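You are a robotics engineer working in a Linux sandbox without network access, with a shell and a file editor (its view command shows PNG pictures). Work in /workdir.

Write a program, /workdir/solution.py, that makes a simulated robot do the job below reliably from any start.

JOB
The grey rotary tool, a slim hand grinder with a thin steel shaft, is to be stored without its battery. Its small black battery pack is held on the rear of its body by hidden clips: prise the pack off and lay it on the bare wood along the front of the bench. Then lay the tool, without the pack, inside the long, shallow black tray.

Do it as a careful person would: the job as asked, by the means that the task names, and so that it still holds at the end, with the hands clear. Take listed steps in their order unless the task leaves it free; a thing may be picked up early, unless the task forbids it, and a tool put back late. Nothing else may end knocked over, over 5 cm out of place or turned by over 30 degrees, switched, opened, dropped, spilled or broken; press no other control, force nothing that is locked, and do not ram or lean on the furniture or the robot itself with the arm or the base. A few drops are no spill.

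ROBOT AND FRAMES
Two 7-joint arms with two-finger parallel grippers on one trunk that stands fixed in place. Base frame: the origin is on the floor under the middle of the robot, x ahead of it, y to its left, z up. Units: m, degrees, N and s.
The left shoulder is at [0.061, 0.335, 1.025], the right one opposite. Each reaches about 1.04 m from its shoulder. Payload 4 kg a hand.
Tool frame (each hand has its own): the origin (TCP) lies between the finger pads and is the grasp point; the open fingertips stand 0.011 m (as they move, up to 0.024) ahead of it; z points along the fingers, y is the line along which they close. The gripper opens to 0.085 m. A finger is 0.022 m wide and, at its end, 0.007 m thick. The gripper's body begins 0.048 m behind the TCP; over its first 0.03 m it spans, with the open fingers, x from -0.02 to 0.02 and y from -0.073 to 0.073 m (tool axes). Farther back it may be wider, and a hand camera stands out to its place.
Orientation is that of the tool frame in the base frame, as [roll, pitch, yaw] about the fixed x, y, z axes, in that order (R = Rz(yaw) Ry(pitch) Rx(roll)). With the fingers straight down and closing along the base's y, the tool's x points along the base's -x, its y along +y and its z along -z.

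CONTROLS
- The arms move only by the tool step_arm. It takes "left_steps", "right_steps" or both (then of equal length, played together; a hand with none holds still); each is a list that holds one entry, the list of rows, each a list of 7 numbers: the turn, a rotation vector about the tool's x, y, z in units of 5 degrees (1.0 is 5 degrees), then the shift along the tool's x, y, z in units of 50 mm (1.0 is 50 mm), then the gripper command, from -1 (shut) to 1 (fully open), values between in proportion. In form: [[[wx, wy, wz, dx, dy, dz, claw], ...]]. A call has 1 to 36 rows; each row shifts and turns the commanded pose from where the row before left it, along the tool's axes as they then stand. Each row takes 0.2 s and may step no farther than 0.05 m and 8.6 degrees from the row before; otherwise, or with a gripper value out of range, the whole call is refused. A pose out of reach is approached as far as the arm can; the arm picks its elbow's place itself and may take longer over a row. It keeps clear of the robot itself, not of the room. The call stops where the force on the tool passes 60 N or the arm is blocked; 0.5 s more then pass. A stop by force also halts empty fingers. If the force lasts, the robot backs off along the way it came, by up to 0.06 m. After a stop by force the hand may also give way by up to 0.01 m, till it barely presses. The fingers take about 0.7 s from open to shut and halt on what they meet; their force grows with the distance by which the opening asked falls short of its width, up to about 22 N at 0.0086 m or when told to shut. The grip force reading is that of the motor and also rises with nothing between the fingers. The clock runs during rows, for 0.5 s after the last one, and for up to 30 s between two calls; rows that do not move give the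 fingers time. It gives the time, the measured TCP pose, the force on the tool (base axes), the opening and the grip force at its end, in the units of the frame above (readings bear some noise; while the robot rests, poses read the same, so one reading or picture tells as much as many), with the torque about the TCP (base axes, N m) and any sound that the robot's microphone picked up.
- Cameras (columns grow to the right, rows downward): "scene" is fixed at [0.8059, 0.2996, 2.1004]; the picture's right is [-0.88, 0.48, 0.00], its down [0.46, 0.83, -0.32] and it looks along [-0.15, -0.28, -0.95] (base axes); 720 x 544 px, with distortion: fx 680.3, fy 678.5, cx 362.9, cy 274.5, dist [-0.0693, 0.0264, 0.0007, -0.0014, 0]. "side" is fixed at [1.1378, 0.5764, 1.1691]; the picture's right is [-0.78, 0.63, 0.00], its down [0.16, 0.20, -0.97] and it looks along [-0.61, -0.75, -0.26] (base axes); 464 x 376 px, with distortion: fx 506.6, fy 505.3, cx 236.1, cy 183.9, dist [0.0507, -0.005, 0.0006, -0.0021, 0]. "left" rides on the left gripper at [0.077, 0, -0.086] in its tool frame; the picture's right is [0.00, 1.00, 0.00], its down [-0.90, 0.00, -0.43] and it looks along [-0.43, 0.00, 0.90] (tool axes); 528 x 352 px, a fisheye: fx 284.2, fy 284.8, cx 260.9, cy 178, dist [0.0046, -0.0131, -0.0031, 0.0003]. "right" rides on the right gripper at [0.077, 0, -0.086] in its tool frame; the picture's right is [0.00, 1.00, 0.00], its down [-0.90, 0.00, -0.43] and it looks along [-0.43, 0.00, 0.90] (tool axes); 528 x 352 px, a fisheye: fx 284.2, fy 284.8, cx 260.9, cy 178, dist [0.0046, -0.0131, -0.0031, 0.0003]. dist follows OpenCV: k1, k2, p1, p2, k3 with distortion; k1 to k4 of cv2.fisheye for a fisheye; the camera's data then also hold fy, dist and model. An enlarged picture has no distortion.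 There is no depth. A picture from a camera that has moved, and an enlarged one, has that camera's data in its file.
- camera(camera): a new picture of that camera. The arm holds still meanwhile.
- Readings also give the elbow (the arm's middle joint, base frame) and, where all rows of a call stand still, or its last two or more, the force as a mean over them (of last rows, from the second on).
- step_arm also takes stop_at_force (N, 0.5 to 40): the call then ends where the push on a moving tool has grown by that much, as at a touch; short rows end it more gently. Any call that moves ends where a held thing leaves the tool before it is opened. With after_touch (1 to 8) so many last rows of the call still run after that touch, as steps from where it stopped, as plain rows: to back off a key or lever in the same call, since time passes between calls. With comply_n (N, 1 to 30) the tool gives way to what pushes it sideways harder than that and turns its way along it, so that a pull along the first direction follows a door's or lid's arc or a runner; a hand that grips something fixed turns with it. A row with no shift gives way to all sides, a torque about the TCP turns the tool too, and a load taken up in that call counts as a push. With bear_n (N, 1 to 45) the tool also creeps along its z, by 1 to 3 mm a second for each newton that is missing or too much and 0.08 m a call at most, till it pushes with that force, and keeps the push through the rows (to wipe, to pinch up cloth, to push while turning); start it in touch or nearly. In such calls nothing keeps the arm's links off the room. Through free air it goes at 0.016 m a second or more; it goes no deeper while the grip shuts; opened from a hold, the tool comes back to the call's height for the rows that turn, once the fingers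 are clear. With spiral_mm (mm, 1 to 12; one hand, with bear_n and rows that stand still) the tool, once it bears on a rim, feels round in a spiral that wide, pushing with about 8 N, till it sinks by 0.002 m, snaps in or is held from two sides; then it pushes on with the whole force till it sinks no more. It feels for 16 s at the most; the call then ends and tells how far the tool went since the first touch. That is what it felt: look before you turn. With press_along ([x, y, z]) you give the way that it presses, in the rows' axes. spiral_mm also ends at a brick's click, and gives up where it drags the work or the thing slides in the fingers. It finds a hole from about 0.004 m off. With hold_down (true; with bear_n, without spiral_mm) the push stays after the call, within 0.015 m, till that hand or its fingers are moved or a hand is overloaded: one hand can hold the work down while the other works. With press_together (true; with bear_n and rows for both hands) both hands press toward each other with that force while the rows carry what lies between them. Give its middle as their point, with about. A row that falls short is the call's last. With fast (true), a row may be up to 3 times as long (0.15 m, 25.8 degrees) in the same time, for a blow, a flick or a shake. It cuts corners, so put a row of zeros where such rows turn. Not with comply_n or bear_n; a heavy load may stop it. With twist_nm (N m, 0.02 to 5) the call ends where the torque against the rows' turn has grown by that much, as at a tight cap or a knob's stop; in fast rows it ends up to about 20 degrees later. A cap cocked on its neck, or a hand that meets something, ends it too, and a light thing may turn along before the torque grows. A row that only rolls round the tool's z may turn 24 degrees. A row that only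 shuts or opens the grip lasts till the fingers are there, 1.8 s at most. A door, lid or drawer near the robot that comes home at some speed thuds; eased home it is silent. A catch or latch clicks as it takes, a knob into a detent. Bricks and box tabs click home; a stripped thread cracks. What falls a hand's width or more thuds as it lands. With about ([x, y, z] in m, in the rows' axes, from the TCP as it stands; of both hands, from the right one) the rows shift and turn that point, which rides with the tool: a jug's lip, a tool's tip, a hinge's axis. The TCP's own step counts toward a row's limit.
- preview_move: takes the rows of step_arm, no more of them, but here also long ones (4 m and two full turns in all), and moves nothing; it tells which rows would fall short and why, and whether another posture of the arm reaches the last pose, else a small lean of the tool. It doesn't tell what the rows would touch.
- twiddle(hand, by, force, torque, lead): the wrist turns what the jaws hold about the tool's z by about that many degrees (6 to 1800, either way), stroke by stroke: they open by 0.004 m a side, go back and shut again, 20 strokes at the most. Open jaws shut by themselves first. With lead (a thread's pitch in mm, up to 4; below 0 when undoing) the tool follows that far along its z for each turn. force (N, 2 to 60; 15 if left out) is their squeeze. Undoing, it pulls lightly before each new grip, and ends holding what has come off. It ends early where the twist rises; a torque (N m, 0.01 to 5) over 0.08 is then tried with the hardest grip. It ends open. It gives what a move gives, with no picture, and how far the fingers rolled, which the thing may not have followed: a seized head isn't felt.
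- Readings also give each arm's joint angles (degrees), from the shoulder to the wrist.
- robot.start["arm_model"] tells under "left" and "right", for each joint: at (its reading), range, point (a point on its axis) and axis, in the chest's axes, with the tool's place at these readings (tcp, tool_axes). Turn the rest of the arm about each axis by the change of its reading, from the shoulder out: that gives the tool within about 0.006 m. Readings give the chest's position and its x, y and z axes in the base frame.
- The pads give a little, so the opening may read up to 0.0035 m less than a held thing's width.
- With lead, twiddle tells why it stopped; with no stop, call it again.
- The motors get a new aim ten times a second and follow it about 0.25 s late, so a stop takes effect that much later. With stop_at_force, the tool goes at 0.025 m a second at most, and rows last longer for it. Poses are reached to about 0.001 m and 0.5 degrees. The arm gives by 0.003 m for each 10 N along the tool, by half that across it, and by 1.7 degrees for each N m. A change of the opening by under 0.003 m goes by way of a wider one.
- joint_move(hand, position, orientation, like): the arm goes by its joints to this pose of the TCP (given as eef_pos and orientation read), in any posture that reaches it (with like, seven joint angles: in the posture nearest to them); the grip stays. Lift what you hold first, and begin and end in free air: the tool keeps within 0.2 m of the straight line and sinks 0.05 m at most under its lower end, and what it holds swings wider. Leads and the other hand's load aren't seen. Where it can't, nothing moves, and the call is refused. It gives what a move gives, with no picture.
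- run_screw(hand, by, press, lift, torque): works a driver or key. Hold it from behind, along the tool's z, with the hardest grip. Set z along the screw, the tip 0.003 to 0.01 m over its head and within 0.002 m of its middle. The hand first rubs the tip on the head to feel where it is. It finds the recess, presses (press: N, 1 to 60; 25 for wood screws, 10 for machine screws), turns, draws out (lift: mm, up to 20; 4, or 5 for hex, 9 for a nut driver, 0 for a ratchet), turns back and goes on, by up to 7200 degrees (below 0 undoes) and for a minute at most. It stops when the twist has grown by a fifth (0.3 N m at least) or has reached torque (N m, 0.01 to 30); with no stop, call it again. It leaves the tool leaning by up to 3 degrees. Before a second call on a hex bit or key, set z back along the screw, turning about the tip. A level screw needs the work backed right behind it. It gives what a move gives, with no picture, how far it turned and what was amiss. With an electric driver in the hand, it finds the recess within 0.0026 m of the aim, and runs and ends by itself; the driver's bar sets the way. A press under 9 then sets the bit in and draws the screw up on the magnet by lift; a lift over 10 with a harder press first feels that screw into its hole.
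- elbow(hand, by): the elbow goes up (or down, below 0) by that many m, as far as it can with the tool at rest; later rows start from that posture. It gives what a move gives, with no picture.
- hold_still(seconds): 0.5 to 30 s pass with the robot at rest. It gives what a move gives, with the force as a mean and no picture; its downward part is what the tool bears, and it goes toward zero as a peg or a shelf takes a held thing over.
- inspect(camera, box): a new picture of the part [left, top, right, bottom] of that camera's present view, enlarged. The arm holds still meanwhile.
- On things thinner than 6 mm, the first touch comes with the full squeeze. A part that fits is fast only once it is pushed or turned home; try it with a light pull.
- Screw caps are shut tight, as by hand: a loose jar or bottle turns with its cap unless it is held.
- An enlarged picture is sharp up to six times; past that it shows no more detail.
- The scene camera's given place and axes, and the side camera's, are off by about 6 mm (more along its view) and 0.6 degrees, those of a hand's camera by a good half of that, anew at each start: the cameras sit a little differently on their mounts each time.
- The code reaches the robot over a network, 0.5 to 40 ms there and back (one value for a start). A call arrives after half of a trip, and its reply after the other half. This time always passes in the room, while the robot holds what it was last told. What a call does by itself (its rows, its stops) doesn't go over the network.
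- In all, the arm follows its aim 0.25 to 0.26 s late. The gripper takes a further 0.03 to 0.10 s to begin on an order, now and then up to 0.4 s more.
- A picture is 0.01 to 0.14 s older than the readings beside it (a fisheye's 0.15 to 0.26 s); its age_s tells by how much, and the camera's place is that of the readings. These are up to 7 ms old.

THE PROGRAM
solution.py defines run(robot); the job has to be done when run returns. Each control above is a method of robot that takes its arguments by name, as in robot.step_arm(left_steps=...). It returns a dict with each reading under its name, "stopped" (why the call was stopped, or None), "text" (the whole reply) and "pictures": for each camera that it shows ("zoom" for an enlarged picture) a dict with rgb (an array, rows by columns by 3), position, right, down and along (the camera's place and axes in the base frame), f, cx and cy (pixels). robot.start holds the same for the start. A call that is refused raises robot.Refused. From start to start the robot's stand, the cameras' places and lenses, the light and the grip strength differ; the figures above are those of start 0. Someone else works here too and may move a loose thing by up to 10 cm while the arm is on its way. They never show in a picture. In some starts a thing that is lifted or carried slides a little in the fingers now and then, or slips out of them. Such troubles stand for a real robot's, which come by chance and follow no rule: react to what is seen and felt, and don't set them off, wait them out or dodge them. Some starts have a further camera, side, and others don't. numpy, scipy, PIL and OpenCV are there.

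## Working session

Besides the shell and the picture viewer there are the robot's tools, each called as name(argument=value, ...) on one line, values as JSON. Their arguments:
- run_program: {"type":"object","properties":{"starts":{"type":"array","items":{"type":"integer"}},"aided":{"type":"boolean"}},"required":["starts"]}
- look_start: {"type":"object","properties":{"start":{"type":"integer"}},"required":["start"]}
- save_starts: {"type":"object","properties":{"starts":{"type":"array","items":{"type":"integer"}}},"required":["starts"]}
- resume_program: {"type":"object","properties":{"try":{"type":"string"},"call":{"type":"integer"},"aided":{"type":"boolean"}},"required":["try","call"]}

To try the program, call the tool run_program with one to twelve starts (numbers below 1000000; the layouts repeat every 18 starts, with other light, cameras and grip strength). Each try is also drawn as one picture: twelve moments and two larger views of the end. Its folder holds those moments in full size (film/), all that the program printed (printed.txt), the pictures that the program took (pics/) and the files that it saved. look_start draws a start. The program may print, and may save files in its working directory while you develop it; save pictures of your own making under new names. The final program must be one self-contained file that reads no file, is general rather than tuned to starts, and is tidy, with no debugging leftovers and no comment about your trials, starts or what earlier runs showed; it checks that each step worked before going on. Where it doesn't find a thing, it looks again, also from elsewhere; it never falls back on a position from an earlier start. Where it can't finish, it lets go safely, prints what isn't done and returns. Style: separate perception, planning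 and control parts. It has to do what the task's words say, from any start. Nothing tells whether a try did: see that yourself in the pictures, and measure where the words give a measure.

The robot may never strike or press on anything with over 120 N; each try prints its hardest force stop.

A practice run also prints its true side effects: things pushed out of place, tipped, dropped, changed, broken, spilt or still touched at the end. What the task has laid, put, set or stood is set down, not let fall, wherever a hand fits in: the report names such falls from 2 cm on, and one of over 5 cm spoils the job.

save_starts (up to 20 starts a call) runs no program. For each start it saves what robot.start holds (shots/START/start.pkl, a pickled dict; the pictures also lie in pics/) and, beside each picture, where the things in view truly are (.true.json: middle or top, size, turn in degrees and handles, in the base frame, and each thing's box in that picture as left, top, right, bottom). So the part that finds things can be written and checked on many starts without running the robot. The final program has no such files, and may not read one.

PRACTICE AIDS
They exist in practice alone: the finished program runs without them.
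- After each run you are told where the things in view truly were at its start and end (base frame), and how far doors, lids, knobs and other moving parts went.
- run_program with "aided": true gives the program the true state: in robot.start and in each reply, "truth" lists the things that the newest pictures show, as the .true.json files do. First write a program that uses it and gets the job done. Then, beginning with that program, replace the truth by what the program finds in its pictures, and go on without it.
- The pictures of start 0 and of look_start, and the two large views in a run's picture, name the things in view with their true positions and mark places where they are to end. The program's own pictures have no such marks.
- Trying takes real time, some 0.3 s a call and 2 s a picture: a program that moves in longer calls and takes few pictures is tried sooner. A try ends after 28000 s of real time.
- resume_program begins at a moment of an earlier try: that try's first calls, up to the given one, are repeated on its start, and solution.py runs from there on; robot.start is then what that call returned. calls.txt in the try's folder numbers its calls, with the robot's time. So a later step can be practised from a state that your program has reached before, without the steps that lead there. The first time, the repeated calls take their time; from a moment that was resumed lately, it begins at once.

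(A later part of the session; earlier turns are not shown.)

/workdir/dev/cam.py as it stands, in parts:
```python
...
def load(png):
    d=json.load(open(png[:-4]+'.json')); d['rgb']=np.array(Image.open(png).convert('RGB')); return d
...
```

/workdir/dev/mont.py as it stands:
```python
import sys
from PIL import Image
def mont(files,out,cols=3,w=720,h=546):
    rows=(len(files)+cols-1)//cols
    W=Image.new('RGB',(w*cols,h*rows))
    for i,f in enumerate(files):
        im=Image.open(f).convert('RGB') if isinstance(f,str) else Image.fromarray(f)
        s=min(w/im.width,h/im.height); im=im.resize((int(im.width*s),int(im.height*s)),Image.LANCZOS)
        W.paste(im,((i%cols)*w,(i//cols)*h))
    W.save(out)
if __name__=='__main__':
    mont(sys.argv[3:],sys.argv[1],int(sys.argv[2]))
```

```bash
cd /workdir; cat > dev/summ.py <<'EOF'
import sys,re
for d in sys.argv[1:]:
    print('=====',d); last=None
    for l in open(d+'/log.txt'):
        l=l.strip()
        if l.startswith('##'):
            tag,rest=l[3:].split(' [(',1); v={t[0]:t[1:] for t in eval('[('+rest)}
            ch={k:v[k] for k in v if last and k in last and (max(abs(a-b) for a,b in zip(v[k][0],last[k][0]))>0.004 or abs(v[k][2]-last[k][2])>3)}
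            if ch: print('  ',tag,' '.join(f'{k}{x[0]}y{x[1]:.0f}t{x[2]}' for k,x in ch.items()).replace(', ',','))
            last=v
        elif l.startswith('!!') and 'as much as' not in l: print('     ',l[:150])
        elif l.startswith('pull') and 'pop' in l: print('      pop at',l[:7], prev[7:30])
        prev=l
EOF
python3 dev/summ.py runs/010_start{3,4,5,6,8,9,11}; for s in 2 7 10; do python3 dev/summ.py runs/010_start$s | grep -E "pop|!!|prepick|prehold|hover"; done
```

```text
===== runs/010_start3
   held 18.8 tool[0.754,-0.202,0.877]y179t0 pack[0.71,-0.201,0.901]y179t0
      pop at pull 4  [0.94, 0.27, -5.49] [-0
   pack lifted 31.3 pack[0.709,-0.201,0.91]y179t1
      !! ['stopped in row 7 (right hand): the held thing left the tool; the commanded pose is now the measured one']
   pack over 33.2 pack[0.722,-0.252,0.867]y154t0
   prepick 48.0 tool[0.833,-0.167,0.877]y172t0
   lifted 54.5 tool[0.832,-0.167,0.907]y172t0
   hover 61.2 tool[0.799,0.055,0.909]y-89t17
   down 63.4 tool[0.8,0.055,0.882]y-90t17
   released 66.1 tool[0.805,0.054,0.881]y-90t0
===== runs/010_start4
      !! ['right hand out of reach, approached as far as the arm can: row 8 (row 8: joint 6, 7 at its end (1 is at the shoulder); short by 0.005 m and 1.0 d
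      !! ['right hand out of reach, approached as far as the arm can: row 1 (row 1: joint 6, 7 at its end (1 is at the shoulder); short by 0.022 m and 7.0 d
   held 16.6 tool[0.756,-0.181,0.877]y179t0 pack[0.712,-0.18,0.901]y179t0
      !! ['right hand out of reach, approached as far as the arm can: row 1 (row 1: joint 6, 7 at its end (1 is at the shoulder); short by 0.023 m and 7.0 d
      !! ['right hand out of reach, approached as far as the arm can: row 1 (row 1: joint 6, 7 at its end (1 is at the shoulder); short by 0.019 m and 6.0 d
      !! ['right hand out of reach, approached as far as the arm can: row 1 (row 1: joint 6, 7 at its end (1 is at the shoulder); short by 0.025 m and 8.0 d
      !! ['right hand out of reach, approached as far as the arm can: row 1 (row 1: joint 6, 7 at its end (1 is at the shoulder); short by 0.021 m and 7.0 d
      !! ['right hand out of reach, approached as far as the arm can: row 1 (row 1: joint 6, 7 at its end (1 is at the shoulder); short by 0.023 m and 7.0 d
      !! ['right hand out of reach, approached as far as the arm can: row 1 (row 1: joint 6, 7 at its end (1 is at the shoulder); short by 0.003 m and 7.0 d
      !! ['right hand out of reach, approached as far as the arm can: row 1 (row 1: joint 6, 7 at its end (1 is at the shoulder); short by 0.022 m and 7.0 d
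      !! ['right hand out of reach, approached as far as the arm can: row 1 (row 1: joint 6, 7 at its end (1 is at the shoulder); short by 0.023 m and 7.0 d
      !! ['right hand out of reach, approached as far as the arm can: row 1 (row 1: joint 6, 7 at its end (1 is at the shoulder); short by 0.023 m and 7.0 d
      !! ['right hand out of reach, approached as far as the arm can: row 1 (row 1: joint 6, 7 at its end (1 is at the shoulder); short by 0.013 m and 4.0 d
      !! ['right hand out of reach, approached as far as the arm can: row 1 (row 1: joint 6, 7 at its end (1 is at the shoulder); short by 0.017 m and 1.0 d
      !! ['right hand out of reach, approached as far as the arm can: row 1 (row 1: joint 6, 7 at its end (1 is at the shoulder); short by 0.036 m and 3.0 d
      !! ['right hand out of reach, approached as far as the arm can: row 1 (row 1: joint 6, 7 at its end (1 is at the shoulder); short by 0.011 m and 6.0 d
      !! ['right hand out of reach, approached as far as the arm can: row 1 (row 1: joint 6, 7 at its end (1 is at the shoulder); short by 0.012 m and 7.0 d
===== runs/010_start5
   held 17.7 tool[0.704,-0.181,0.877]y179t0 pack[0.66,-0.18,0.901]y179t0
      pop at pull 4  [0.72, 0.15, -5.97] [0.
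   pack lifted 29.2 pack[0.66,-0.18,0.911]y179t1
      !! ['stopped in row 7 (right hand): the held thing left the tool; the commanded pose is now the measured one']
   pack over 31.3 pack[0.673,-0.248,0.87]y-158t90
      !! ['stopped in row 1 (right hand): the held thing left the tool; the commanded pose is now the measured one']
   down 62.3 tray[0.753,0.184,0.869]y-90t0
   released 65.4 tray[0.747,0.192,0.869]y-92t0
===== runs/010_start6
   held 17.8 tool[0.754,-0.199,0.877]y-179t0 pack[0.71,-0.199,0.901]y-179t0
      pop at pull 2  [0.52, -0.91, -3.96] [0
   pack lifted 27.1 pack[0.71,-0.2,0.908]y-179t0
   pack over 29.3 pack[0.746,-0.36,0.909]y-179t0
   pack laid 34.2 pack[0.746,-0.359,0.867]y-179t0
   lifted 48.4 tool[0.754,-0.2,0.907]y-180t0
      !! ['stopped in row 8 (right hand): the held thing left the tool; the commanded pose is now the measured one']
   hover 52.4 tool[0.76,-0.174,0.877]y-177t0
   down 60.0 tray[0.802,0.11,0.869]y-88t0
   released 62.9 tray[0.781,0.109,0.869]y-91t0
===== runs/010_start8
   held 17.5 tool[0.704,-0.18,0.877]y-180t0 pack[0.66,-0.18,0.901]y-180t0
      pop at pull 1  [1.09, -0.1, -3.67] [1.
   pack lifted 25.2 pack[0.66,-0.18,0.91]y-180t0
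   pack over 27.2 pack[0.695,-0.339,0.909]y-180t1
   pack laid 32.0 pack[0.695,-0.341,0.867]y180t0
   pick open 42.6 tool[0.767,-0.143,0.877]y169t0
   released 57.5 tray[0.727,0.146,0.869]y-92t0
===== runs/010_start9
   held 18.8 tool[0.751,-0.18,0.877]y-179t0 pack[0.707,-0.18,0.901]y-179t0
      pop at pull 1  [0.93, -0.36, -1.97] [1
   pack lifted 27.5 pack[0.707,-0.179,0.909]y-179t0
   pack over 29.4 pack[0.746,-0.341,0.909]y-179t0
   pack laid 34.2 pack[0.746,-0.341,0.867]y-180t0
      !! ['stopped in row 2 (right hand): the held thing left the tool; the commanded pose is now the measured one']
      !! ['stopped in row 1 (right hand): the held thing left the tool; the commanded pose is now the measured one']
   down 62.9 tray[0.803,0.215,0.869]y-90t0
   released 66.4 tray[0.798,0.219,0.869]y-92t0
===== runs/010_start11
      !! ['right hand out of reach, approached as far as the arm can: row 9 (row 9: joint 6, 7 at its end (1 is at the shoulder); short by 0.011 m and 2.0 d
      !! ['right hand out of reach, approached as far as the arm can: row 1 (row 1: joint 6, 7 at its end (1 is at the shoulder); short by 0.019 m and 7.0 d
   held 16.9 tool[0.704,-0.18,0.877]y180t1 pack[0.66,-0.18,0.901]y180t1
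      !! ['right hand out of reach, approached as far as the arm can: row 1 (row 1: joint 6, 7 at its end (1 is at the shoulder); short by 0.019 m and 7.0 d
      !! ['right hand out of reach, approached as far as the arm can: row 1 (row 1: joint 6, 7 at its end (1 is at the shoulder); short by 0.018 m and 6.0 d
   hover 61.2 tool[0.75,0.103,0.904]y-90t17
      pop at pull 4  [0.68, 0.55, -6.47] [0.
   prepick 44.4 tool[0.793,-0.262,0.877]y-151t0
   hover 58.5 tool[0.799,0.105,0.91]y-89t17
      pop at pull 3  [-0.86, 0.19, -4.14] [0
   hover 55.1 tool[0.751,0.104,0.905]y-90t17
```

```bash
cd /workdir; python3 -c "
import pickle
for s in range(18):
    d=pickle.load(open(f'shots/{s}/start.pkl','rb')); print(s,d['left_joint angles'],d['right_joint angles'])
for l in pickle.load(open('runs/010_start7/log.pkl','rb')): print(l['tag'],l['read']['left_joint angles'],l['read']['right_joint angles'])
"; grep -v "^##" runs/010_start5/log.txt | sed -n '14,40p' | cut -c1-190; grep -v "^##" runs/010_start9/log.txt | tail -16 | head -9| cut -c1-190
```

```text
0 [11.9, 20.7, -26.6, 77.4, 9.2, 84.0, 142.0] [-31.8, 16.7, -68.2, 80.7, 15.5, 92.8, 145.2]
1 [6.6, 19.2, -30.8, 78.2, 9.7, 85.2, 143.2] [-38.3, 30.3, -77.3, 80.1, 29.5, 92.2, 144.1]
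2 [37.6, 10.0, -0.1, 75.6, 0.0, 94.4, 142.2] [-13.8, 18.7, -52.0, 83.9, 14.7, 84.5, 141.9]
3 [12.2, 20.0, -25.7, 75.0, 8.6, 86.9, 143.0] [-28.8, 21.5, -71.1, 84.9, 20.3, 87.9, 138.3]
4 [30.1, 7.4, -6.0, 74.1, 0.8, 98.6, 144.0] [-20.6, 5.1, 30.3, 77.7, -2.6, 98.0, -129.6]
5 [8.4, 17.7, -27.5, 72.0, 8.1, 92.2, 145.5] [-14.8, 18.5, -52.1, 85.9, 14.7, 82.7, 142.2]
6 [0.7, 18.8, -37.1, 79.5, 11.2, 85.4, 142.8] [-44.4, 23.7, -89.1, 85.0, 23.8, 94.2, 137.3]
7 [36.1, 7.4, 0.6, 79.6, -0.1, 93.0, 144.5] [31.3, 3.6, -1.0, 80.2, 0.1, 96.2, 147.7]
8 [1.1, 14.3, -30.5, 76.8, 7.2, 90.8, 149.3] [-28.4, 16.3, -63.4, 84.1, 14.5, 88.4, 145.5]
9 [9.8, 17.3, -25.2, 70.6, 7.3, 93.6, 146.4] [-39.4, 30.4, -78.6, 80.1, 29.8, 92.8, 144.2]
10 [2.0, 21.6, -39.0, 80.3, 13.5, 82.8, 139.3] [-23.1, 13.4, -55.1, 77.3, 11.0, 94.8, 149.7]
11 [7.1, 15.9, -25.9, 76.3, 6.9, 89.3, 147.8] [-48.5, 4.9, -0.9, 81.0, 0.1, 94.1, -132.4]
12 [-14.9, 18.7, -52.4, 86.2, 14.8, 82.4, 142.1] [-49.0, 20.9, -87.8, 88.3, 20.9, 90.7, 141.6]
13 [12.2, 20.1, -26.2, 73.3, 8.7, 88.5, 142.8] [-2.2, 14.1, -34.2, 74.3, 7.9, 93.9, 149.3]
14 [3.6, 19.9, -36.1, 76.0, 11.6, 87.8, 141.6] [-43.0, 24.8, -90.3, 82.8, 25.0, 96.6, 135.8]
15 [-7.0, 14.2, -39.4, 76.9, 8.9, 92.0, 148.8] [-42.2, 20.9, -83.2, 84.3, 20.8, 92.9, 140.5]
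16 [30.5, 3.4, -1.6, 79.6, 0.1, 97.1, 148.0] [-5.2, 12.6, -35.0, 75.8, 7.2, 93.8, 151.3]
17 [30.6, 9.3, -7.7, 71.9, 1.3, 98.8, 142.1] [-14.2, 13.0, -45.2, 77.3, 9.2, 93.4, 150.3]
start [36.1, 7.4, 0.6, 79.6, -0.1, 93.0, 144.5] [31.3, 3.6, -1.0, 80.2, 0.1, 96.2, 147.7]
survey [36.1, 7.4, 0.6, 79.6, -0.1, 93.0, 144.5] [32.9, 44.2, 36.3, 55.4, -22.6, 64.7, -4.2]
prehold [63.7, 56.2, 2.7, 86.1, 98.3, 55.8, 39.6] [32.9, 44.1, 36.2, 55.6, -22.5, 64.5, -4.1]
hold open [58.3, 61.7, 4.2, 77.4, 100.4, 50.3, 42.2] [32.9, 44.1, 36.2, 55.6, -22.5, 64.5, -4.1]
held [57.7, 65.2, 3.1, 67.5, 95.5, 50.3, 50.5] [32.9, 44.1, 36.2, 55.6, -22.5, 64.5, -4.1]
prepack [57.7, 65.2, 3.1, 67.6, 95.7, 50.2, 50.4] [22.2, 54.7, 31.5, 38.3, -25.1, 88.4, -3.5]
pack open [57.7, 65.2, 3.1, 67.6, 95.7, 50.2, 50.3] [23.1, 55.8, 30.8, 44.1, -25.1, 82.1, -2.4]
pack lifted [57.5, 65.0, 2.9, 67.5, 95.4, 50.0, 50.8] [23.2, 55.3, 30.7, 43.6, -24.6, 82.7, -2.3]
pack over [57.5, 65.1, 2.9, 67.4, 95.3, 50.1, 51.0] [7.3, 58.5, 30.4, 36.0, -26.1, 86.5, 10.3]
pack laid [57.5, 65.0, 2.9, 67.5, 95.2, 50.0, 51.1] [6.7, 58.2, 29.6, 34.3, -25.3, 88.0, 9.3]
before pick [-29.2, 14.7, -43.7, 87.8, 10.3, 80.9, 165.0] [6.6, 58.3, 29.5, 34.2, -25.2, 88.1, 9.3]
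prepick [-28.9, 15.0, -43.6, 87.6, 10.6, 81.3, 164.7] [49.6, 39.2, 49.4, 99.0, -67.4, 16.4, 40.6]
prepick [-28.9, 15.0, -43.6, 87.5, 10.6, 81.3, 164.6] [-1.6, 37.3, 7.6, 87.5, -63.6, 32.0, 84.6]
pick open [-28.9, 15.0, -43.6, 87.6, 10.6, 81.3, 164.7] [-4.1, 46.1, 0.1, 85.8, -71.8, 23.9, 94.9]
lifted [-28.9, 15.0, -43.6, 87.6, 10.6, 81.3, 164.7] [-1.0, 43.6, 5.5, 84.1, -67.3, 28.3, 87.3]
hover [-28.9, 15.0, -43.6, 87.6, 10.6, 81.2, 164.7] [17.7, 69.1, 1.6, 29.3, -47.1, 60.2, 96.4]
hover [-28.9, 15.0, -43.6, 87.6, 10.6, 81.2, 164.7] [17.7, 69.1, 1.6, 29.3, -47.1, 60.2, 96.4]
down [-28.9, 15.0, -43.6, 87.6, 10.6, 81.3, 164.7] [17.3, 71.0, 0.5, 30.1, -47.4, 58.4, 98.3]
released [-28.9, 15.0, -43.6, 87.6, 10.6, 81.3, 164.7] [14.9, 62.7, 0.3, 34.7, -45.7, 62.4, 96.9]
end [-28.9, 15.0, -43.6, 87.6, 10.6, 81.3, 164.7] [27.2, 5.1, 26.0, 95.1, -13.4, 63.2, 32.5]
pull 3 [0.72, 0.15, -5.97] [0.0, -0.2, -5.8] [0.6609, -0.181, 0.9204] [179.9, -4.7, -1.1] 0.0198 30.6 []
pull 4 [0.13, 0.19, -0.21] [0.5, -0.5, -0.2] [0.6605, -0.1804, 0.9243] [-179.9, -5.7, -1.0] 0.0198 30.6 ['heard: pop']
go right t 29.2 [0.6608, -0.1795, 0.9267] [-180.0, -3.0, -1.1] F [0.4, 0.1, 0.0] T [-0.01, -0.01, -0.01] w 0.0198 30.9 stop None {}
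go right t 31.3 [0.6913, -0.3263, 0.9284] [179.9, -3.0, -1.2] F [-0.1, -1.5, -0.8] T [0.1, 0.01, 0.01] w 0.0 19.3 stop stopped in row 7 (right hand): the held thing left the tool; the comman
   !! ['stopped in row 7 (right hand): the held thing left the tool; the commanded pose is now the measured one']
go right t 34.0 [0.6955, -0.3345, 0.8843] [-180.0, -2.9, -1.1] F [-0.3, -0.7, 1.7] T [0.02, 0.05, -0.01] w 0.0 19.4 stop stopped in row 2 (right hand): the force on the tool changed by as mu
   !! ["stopped in row 2 (right hand): the force on the tool changed by as much as was asked; the commanded pose now lies on the row's line, as far along as the tool got"]
claw right t 35.6 [0.6949, -0.3344, 0.8856] [179.9, -3.0, -1.1] F [-0.3, 0.3, 0.4] T [-0.02, -0.02, 0.0] w 0.038 0.0 stop None {}
go right t 36.6 [0.695, -0.3337, 0.9345] [-180.0, -3.0, -1.1] F [0.7, -0.6, 0.3] T [0.01, 0.01, -0.02] w 0.038 0.0 stop None {}
claw left t 38.2 [0.6422, -0.1803, 0.8803] [179.8, 69.4, 179.7] F [0.2, 0.4, 0.0] T [0.01, -0.01, 0.0] w 0.0684 0.1 stop None {}
go left t 39.5 [0.5577, -0.1814, 0.9126] [179.8, 69.5, 179.7] F [-0.2, -0.4, -0.5] T [-0.01, 0.0, -0.01] w 0.0684 0.1 stop None {}
go left t 43.0 [0.4494, 0.297, 1.0801] [-180.0, 0.0, -179.8] F [-0.2, 0.0, 0.6] T [-0.04, -0.05, 0.02] w 0.0684 0.1 stop None {}
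go right t 45.1 [0.669, -0.1825, 0.9619] [-179.8, -45.1, 0.2] F [0.0, 0.2, -0.6] T [-0.01, 0.02, 0.0] w 0.0681 0.2 stop None {}
go right t 46.1 [0.702, -0.1794, 0.9174] [-179.9, -45.0, 0.2] F [0.5, -1.5, 0.5] T [0.01, 0.01, 0.05] w 0.0681 0.1 stop None {}
go right t 47.8 [0.6994, -0.1807, 0.8914] [-179.9, -45.0, -0.3] F [-0.4, 0.9, 0.1] T [-0.01, -0.01, -0.01] w 0.0681 0.0 stop None {}
claw right t 49.4 [0.6994, -0.1805, 0.8915] [-179.9, -45.0, -0.3] F [-0.2, 0.3, -0.6] T [0.03, -0.07, 0.0] w 0.0335 31.1 stop None {}
go right t 50.3 [0.7004, -0.1819, 0.9197] [-179.9, -45.0, -0.3] F [0.4, -0.5, -0.2] T [0.01, -0.02, -0.04] w 0.0205 1.7 stop None {}
weight [0.09, 0.02, 0.0] [0.03, 0.05, 0.03]
go right t 53.1 [0.6999, -0.1819, 0.9187] [-179.9, -45.0, -0.5] F [-0.1, -0.5, 0.0] T [-0.02, 0.0, -0.04] w 0.0 18.7 stop stopped in row 1 (right hand): the held thing left the tool; the com
   !! ['stopped in row 1 (right hand): the held thing left the tool; the commanded pose is now the measured one']
go right t 62.3 [0.7333, 0.0152, 0.896] [162.2, -46.4, 75.8] F [0.5, -0.2, 0.6] T [-0.02, 0.02, -0.06] w 0.0 18.3 stop stopped in row 10 (right hand): the force on the tool changed by as muc
   !! ["stopped in row 10 (right hand): the force on the tool changed by as much as was asked; the commanded pose now lies on the row's line, as far along as the tool got"]
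claw right t 63.9 [0.733, 0.0152, 0.8964] [162.2, -46.5, 75.8] F [-0.3, -0.8, 1.0] T [0.03, 0.02, 0.01] w 0.0483 0.1 stop None {}
go right t 65.4 [0.7226, -0.0203, 0.97] [156.2, -42.4, 106.3] F [0.2, -0.3, 0.1] T [-0.01, -0.01, -0.01] w 0.049 0.1 stop None {}
go right t 68.0 [0.4989, -0.2477, 1.0996] [-179.9, -20.1, 29.7] F [-1.2, 0.6, -0.3] T [0.04, -0.01, -0.02] w 0.049 0.1 stop None {}
go left t 36.9 [0.6055, -0.1795, 0.9133] [-179.8, 69.9, 179.9] F [1.0, -0.5, -0.1] T [0.05, 0.0, 0.0] w 0.0683 0.0 stop None {}
go left t 40.3 [0.4461, 0.299, 1.08] [180.0, 0.6, -179.8] F [-0.1, -0.2, -0.6] T [-0.05, -0.01, 0.01] w 0.0683 0.1 stop None {}
go right t 43.2 [0.7164, -0.1798, 0.9602] [179.6, -45.1, 0.4] F [0.5, 0.7, -1.3] T [0.02, 0.01, 0.01] w 0.0676 0.1 stop None {}
go right t 45.0 [0.7452, -0.179, 0.9158] [-179.8, -45.2, 0.0] F [0.1, 0.0, -0.3] T [0.0, 0.04, -0.03] w 0.0676 0.1 stop None {}
go right t 46.5 [0.7475, -0.1799, 0.8899] [179.6, -44.9, -0.1] F [-0.6, -0.4, 0.0] T [0.04, -0.02, 0.02] w 0.0676 0.1 stop None {}
claw right t 48.1 [0.7473, -0.1797, 0.8896] [179.6, -44.9, -0.1] F [0.1, -0.1, 0.4] T [0.02, -0.02, -0.01] w 0.0339 39.5 stop None {}
go right t 50.1 [0.7471, -0.1805, 0.9195] [-179.9, -45.0, 0.1] F [-0.1, 0.9, -0.7] T [0.01, 0.0, 0.02] w 0.0 31.1 stop stopped in row 2 (right hand): the held thing left the tool; the comman
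   !! ['stopped in row 2 (right hand): the held thing left the tool; the commanded pose is now the measured one']
weight [0.1, -0.03, 0.03] [-0.03, -0.03, 0.02]
```

```bash
cd /workdir; cat > /tmp/o.py <<'EOF'
import pickle,glob,numpy as np,cv2,sys
sys.path.insert(0,'dev')
from mont import mont
ims=[]
for d in sorted(glob.glob('runs/010_*')):
    L=pickle.load(open(d+'/log.pkl','rb'))
    out=[]
    for l in L:
        if l['tag'] in('start','survey','down'):
            rgb=cv2.GaussianBlur(l['pic']['rgb'].astype(np.float32),(0,0),1)
            w=(rgb[...,0]-rgb[...,2])/(rgb[...,0]+rgb[...,2]+10)
            m=(w>0.3)&(rgb[...,0]>70)
            out.append((l['tag'],np.median(rgb[m],0).astype(int).tolist() if m.any() else None,np.round(np.percentile(w[m],[3,50,97]),2).tolist() if m.any() else None))
        if l['tag'] in('released',) and d[-1] in '2370': ims.append(l['pic']['rgb'])
        if l['tag'] in('end',) and d[-1] in '2370': ims.append(l['pic']['rgb'])
    print(d[-7:],out)
mont(ims,'/tmp/a.png',4,528,400)
EOF
python3 /tmp/o.py
```

```text
start10 [('start', [133, 85, 50], [0.35, 0.42, 0.49]), ('survey', [178, 118, 72], [0.34, 0.4, 0.46]), ('down', [174, 116, 73], [0.31, 0.39, 0.43])]
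start11 [('start', [147, 96, 59], [0.34, 0.41, 0.47]), ('survey', [157, 106, 65], [0.33, 0.41, 0.54])]
_start2 [('start', [169, 110, 68], [0.35, 0.41, 0.44]), ('survey', [205, 147, 93], [0.31, 0.36, 0.43]), ('down', [184, 130, 81], [0.3, 0.37, 0.4])]
_start3 [('start', [147, 96, 61], [0.34, 0.41, 0.47]), ('survey', [186, 119, 71], [0.38, 0.43, 0.49]), ('down', [161, 101, 61], [0.35, 0.43, 0.46])]
_start4 [('start', [152, 102, 63], [0.33, 0.39, 0.46]), ('survey', [150, 97, 57], [0.34, 0.44, 0.55]), ('down', [176, 116, 69], [0.34, 0.44, 0.55])]
_start5 [('start', [157, 105, 64], [0.35, 0.41, 0.47]), ('survey', [182, 123, 73], [0.36, 0.41, 0.47]), ('down', [165, 111, 67], [0.35, 0.41, 0.44])]
_start6 [('start', [174, 120, 78], [0.32, 0.37, 0.42]), ('survey', [230, 148, 90], [0.37, 0.42, 0.48]), ('down', [180, 114, 69], [0.35, 0.43, 0.46])]
_start7 [('start', [153, 99, 60], [0.35, 0.41, 0.48]), ('survey', [184, 125, 76], [0.32, 0.39, 0.45]), ('down', [192, 131, 83], [0.3, 0.37, 0.4])]
_start8 [('start', [108, 72, 46], [0.33, 0.38, 0.41]), ('survey', [192, 135, 87], [0.33, 0.36, 0.41]), ('down', [156, 106, 68], [0.31, 0.37, 0.41])]
_start9 [('start', [141, 94, 57], [0.34, 0.4, 0.45]), ('survey', [171, 114, 68], [0.35, 0.41, 0.47]), ('down', [139, 92, 55], [0.34, 0.4, 0.44])]
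```

View /tmp/a.png

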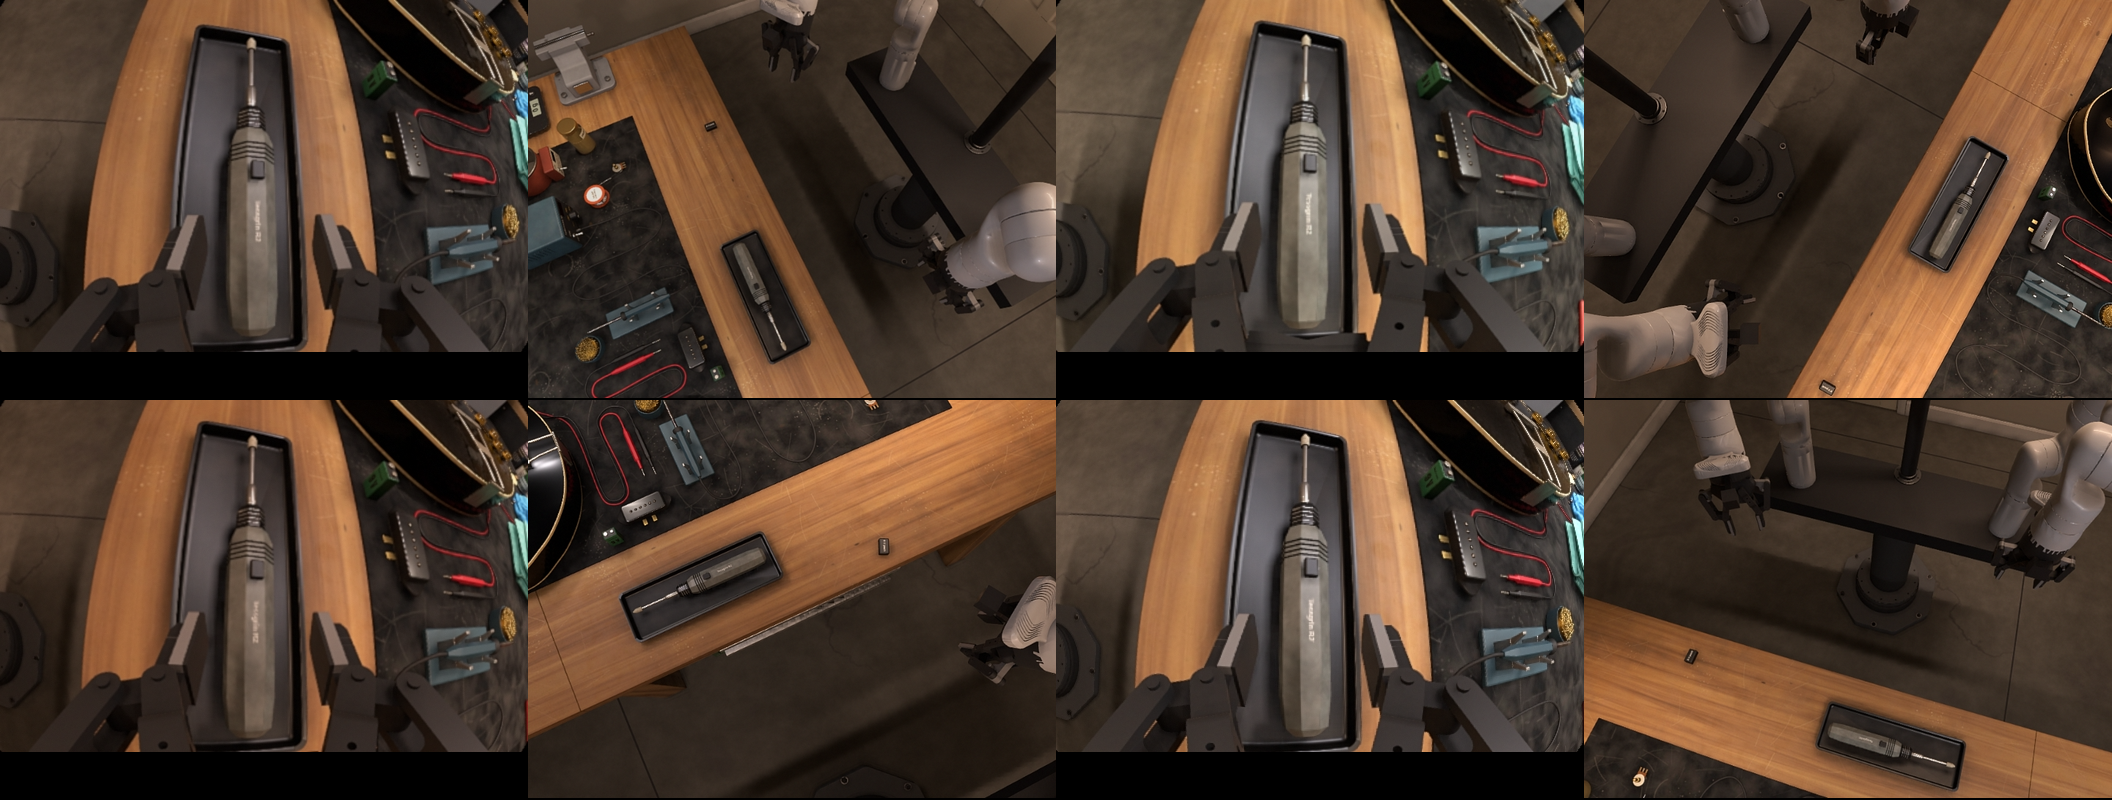

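```bash
cd /workdir && ls && ls dev runs shots && cat dev/lib.py && cat dev/e6.py && cat dev/cam.py dev/mont.py
```

```text
dev
pics
runs
shots
solution.py
start0
dev:
cam.py
e1.py
e2.py
e3.py
e4.py
e5.py
e6.py
lib.py
mont.py
summ.py

runs:
002_start0
003_start0
004_start0
005_start0
006_start1
007_start1
008_start0
008_start1
009_start0
009_start1
010_start10
010_start11
010_start2
010_start3
010_start4
010_start5
010_start6
010_start7
010_start8
010_start9

shots:
0
1
10
11
12
13
14
15
16
17
2
3
4
5
6
7
8
9
import numpy as np, json
from scipy.spatial.transform import Rotation as Rot
class R:
    def __init__(s, robot):
        s.r=robot; s.last=robot.start; s.grip={'left':1.0,'right':1.0}
    def pose(s,h):
        return np.array(s.last[h+'_eef_pos'],float), Rot.from_euler('xyz',s.last[h+'_orientation'],degrees=True).as_matrix()
    def rows(s,h,wps,step=0.04,ang=7.5,grip=None):
        p,Rm=s.pose(h); rows=[]
        g=s.grip[h] if grip is None else grip
        for P,Q in wps:
            P=np.array(P,float)
            rv=Rot.from_matrix(Rm.T@Q).as_rotvec()
            n=max(1,int(np.ceil(max(np.linalg.norm(P-p)/step,np.degrees(np.linalg.norm(rv))/ang))))
            d=(P-p)/n; dR=Rot.from_rotvec(rv/n).as_matrix()
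            for i in range(n):
                rows.append([*(np.degrees(rv/n)/5),*(Rm.T@d/0.05),g])
                Rm=Rm@dR; p=p+d
        return [[float(x) for x in r] for r in rows]
    def go(s,h,P,Q=None,step=0.04,ang=7.5,grip=None,**kw):
        if Q is None: Q=s.pose(h)[1]
        if grip is not None: s.grip[h]=grip
        rows=s.rows(h,[(P,Q)],step,ang)
        while rows:
            s.last=s.r.step_arm(**{h+'_steps':[rows[:36]]},**kw); rows=rows[36:]
            if s.last['stopped']: break
        s.show(h,'go')
        return s.last
    def claw(s,h,g,n=3):
        s.grip[h]=g
        s.last=s.r.step_arm(**{h+'_steps':[[[0,0,0,0,0,0,g]]*n]}); s.show(h,'claw'); return s.last
    def show(s,h,tag):
        l=s.last
        print(tag,h,'t',l['time'],l[h+'_eef_pos'],l[h+'_orientation'],'F',l[h+'_wrist_force'],'T',l[h+'_ft_torque'],'w',l[h+'_grip_width'],l[h+'_grasp_force'],'stop',l['stopped'],{k:v for k,v in l.items() if 'sound' in k or 'heard' in k})
def frame(z,y):
    z=np.array(z,float); z/=np.linalg.norm(z); y=np.array(y,float); y-=z*(y@z); y/=np.linalg.norm(y)
    return np.c_[np.cross(y,z),y,z]
DOWN=frame([0,0,-1],[0,1,0])
def thing(rep,name):
    for t in rep['truth']['things'] if isinstance(rep['truth'],dict) else rep['truth']:
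        if t['name']==name and 'centre' in t: return t
def extra(x):
    return [l for l in x['text'].split('\n') if not l.startswith(('time','left_','right_','chest','left joints','right joints'))]
def brief(x,tag=''):
    t=thing(x,'rotary tool'); p=thing(x,'rotary tool battery pack')
    print(tag,'R',x['right_eef_pos'],x['right_orientation'],x.get('right_mean force',x['right_wrist_force']),x['right_ft_torque'],x['right_grip_width'],'| L',x['left_eef_pos'],x.get('left_mean force',x['left_wrist_force']),x['left_ft_torque'],x['left_grip_width'],'| tool',t and (t['centre'],t['yaw'],t['tilt']),'pack',p and (p['centre'],p['yaw'],p['tilt']),extra(x))
import pickle
def lean(L,head=0,roll=0,flip=True):
    a=np.radians(L)
    return Rot.from_euler('z',head,degrees=True).as_matrix()@Rot.from_euler('x',-roll,degrees=True).as_matrix()@frame([np.sin(a),0,-np.cos(a)],[0,-1 if flip else 1,0])
def run(robot):
    import sys; sys.stdout=open('log.txt','w',buffering=1)
    r=R(robot); log=[]; S={}
    def note(x):
        for n in ('rotary tool','black tool tray','rotary tool battery pack'):
            t=thing(x,n)
            if t: S[n]=t
    def shot(cam,tag):
        x=robot.camera(camera=cam); note(x)
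        log.append(dict(tag=tag,cam=cam,pic=x['pictures'][cam],truth=x['truth'],read={k:v for k,v in r.last.items() if k not in('pictures','truth','text')}))
        pickle.dump(log,open('log.pkl','wb'))
        print('##',tag,r.last['time'],[(n[-4:],t['centre'],t['yaw'],t['tilt']) for n,t in S.items()])
    def tool():
        t=S['rotary tool']; h=(t['yaw'])%360-180; u=np.array([np.cos(np.radians(h)),np.sin(np.radians(h)),0])
        return np.array(t['centre'])-0.089*u,u,h
    def go(*a,**k):
        x=r.go(*a,**k); e=extra(x)
        if e: print('   !!',e)
        return x
    up=np.array([0,0,1.0])
    note(robot.start); shot('scene','start')
    rear,u,h=tool()
    p,_=r.pose('right')
    go('right',[0.5,-0.25,1.1],lean(0,90))
    go('right',rear+0.095*u+0.14*up,lean(22,h))
    shot('right','survey')
    go('left',[0.48,-0.0,0.98],lean(70,0,flip=False))
    for i in range(3):
        rear,u,h=tool(); Q=lean(70,h,flip=False); P=rear+0.026*u+0.004*up
        go('left',P-0.075*Q[:,2],Q,grip=0.6)
        shot('right','prehold')
        if np.linalg.norm(tool()[0]-rear)<0.004: break
    go('left',P,Q,step=0.02,stop_at_force=6)
    shot('right','hold open')
    r.claw('left',-1)
    edge=[t for t in robot.start['truth'] if t['name']=='bench front strip'][0]['top'][0]-0.125
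    Q=lean(70,0,flip=False); P=np.array([edge+0.011,np.clip(P[1],-0.22,-0.18),P[2]])
    go('left',P,Q,step=0.01,ang=3)
    shot('right','held')
    pk=np.array(S['rotary tool battery pack']['centre']); rear,u,h=tool()
    Qp=lean(3,h); G=pk+0.018*up
    go('right',G+0.04*up,Qp,grip=-0.05)
    shot('right','prepack')
    go('right',G,Qp,step=0.02,stop_at_force=5)
    shot('right','pack open')
    r.claw('right',-1)
    for i in range(10):
        x=robot.step_arm(right_steps=[[[0,0.1,0,0,0,-0.025,-1],[0,0,0,0,0,0,-1],[0,0,0,0,0,0,-1]]],about=[0.016,0,0.025]); r.last=x
        print('pull',i,x['right_mean force'],x['right_wrist_force'],x['right_eef_pos'],x['right_orientation'],x['right_grip_width'],x['right_grasp_force'],extra(x))
        if 'pop' in x['text']: break
    go('right',G+0.008*up,Qp)
    shot('right','pack lifted')
    spot=np.array([edge+0.065,G[1]-0.16,G[2]+0.008])
    go('right',spot,Qp,step=0.025)
    shot('right','pack over')
    go('right',spot-0.05*up,Qp,stop_at_force=3)
    r.claw('right',-0.1)
    go('right',r.pose('right')[0]+0.05*up,Qp)
    shot('right','pack laid')
    r.claw('left',0.6)
    p,Q=r.pose('left'); go('left',p-0.09*Q[:,2],Q); go('left',[0.45,0.3,1.08],lean(0,0,flip=False))
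    shot('scene','before pick')
    for i in range(3):
        rear,u,h=tool(); Q=lean(45,h); P=rear+0.085*u+0.012*up
        go('right',P-0.045*Q[:,2]+0.04*up,Q,grip=0.6)
        shot('right','prepick')
        if np.linalg.norm(tool()[0]-rear)<0.004: break
    go('right',P+0.03*up,Q)
    go('right',P,Q,stop_at_force=5)
    shot('right','pick open')
    r.claw('right',-1)
    go('right',P+0.03*up,Q,step=0.015)
    x=robot.hold_still(seconds=1.5); print('weight',x['right_mean force'],x['right_ft_torque'])
    shot('right','lifted')
    for i in range(3):
        t=S['black tool tray']; c=np.array(t['centre']); h=t['yaw']%180; u=np.array([np.cos(np.radians(h)),np.sin(np.radians(h)),0])
        Q=lean(45,h,17); P=c+0.011*up-0.134*u+Q@lean(45).T@np.array([0.085,0,0.012])
        go('right',P+0.028*up,Q,step=0.02,ang=5)
        shot('right','hover'); shot('scene','hover')
        if np.linalg.norm(np.array(S['black tool tray']['centre'])-c)<0.004: break
    go('right',P-0.006*up,Q,stop_at_force=4)
    shot('right','down')
    r.claw('right',0.15)
    go('right',r.pose('right')[0]+0.04*up-0.05*Q[:,2],Q)
    shot('right','released')
    go('right',[0.5,-0.25,1.1],lean(20,30))
    shot('scene','end')
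import numpy as np, cv2, json
from PIL import Image
def load(png):
    d=json.load(open(png[:-4]+'.json')); d['rgb']=np.array(Image.open(png).convert('RGB')); return d
def project(c,P):
    P=np.asarray(P,float); d=P-np.asarray(c['position'])
    x=d@np.asarray(c['right']); y=d@np.asarray(c['down']); z=d@np.asarray(c['along'])
    k=c.get('dist')
    if c.get('model')=='fisheye':
        r=np.hypot(x,y)+1e-12; t=np.arctan2(r,z); t2=t*t
        s=t*(1+t2*(k[0]+t2*(k[1]+t2*(k[2]+t2*k[3]))))/r; a=x*s; b=y*s
    else:
        a=x/z; b=y/z
        if k is not None:
            r2=a*a+b*b; s=1+r2*(k[0]+r2*(k[1]+r2*k[4]))
            a,b=a*s+2*k[2]*a*b+k[3]*(r2+2*a*a), b*s+k[2]*(r2+2*b*b)+2*k[3]*a*b
    return np.stack([c['f']*a+c['cx'],c.get('fy',c['f'])*b+c['cy']],-1)
def warp(c,o,ex,ey,nx,ny):
    i,j=np.meshgrid(np.arange(nx),np.arange(ny))
    P=np.asarray(o)+i[...,None]*np.asarray(ex)+j[...,None]*np.asarray(ey)
    uv=project(c,P).astype(np.float32)
    return cv2.remap(c['rgb'],uv[...,0],uv[...,1],cv2.INTER_CUBIC)
import sys
from PIL import Image
def mont(files,out,cols=3,w=720,h=546):
    rows=(len(files)+cols-1)//cols
    W=Image.new('RGB',(w*cols,h*rows))
    for i,f in enumerate(files):
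        im=Image.open(f).convert('RGB') if isinstance(f,str) else Image.fromarray(f)
        s=min(w/im.width,h/im.height); im=im.resize((int(im.width*s),int(im.height*s)),Image.LANCZOS)
        W.paste(im,((i%cols)*w,(i//cols)*h))
    W.save(out)
if __name__=='__main__':
    mont(sys.argv[3:],sys.argv[1],int(sys.argv[2]))
```

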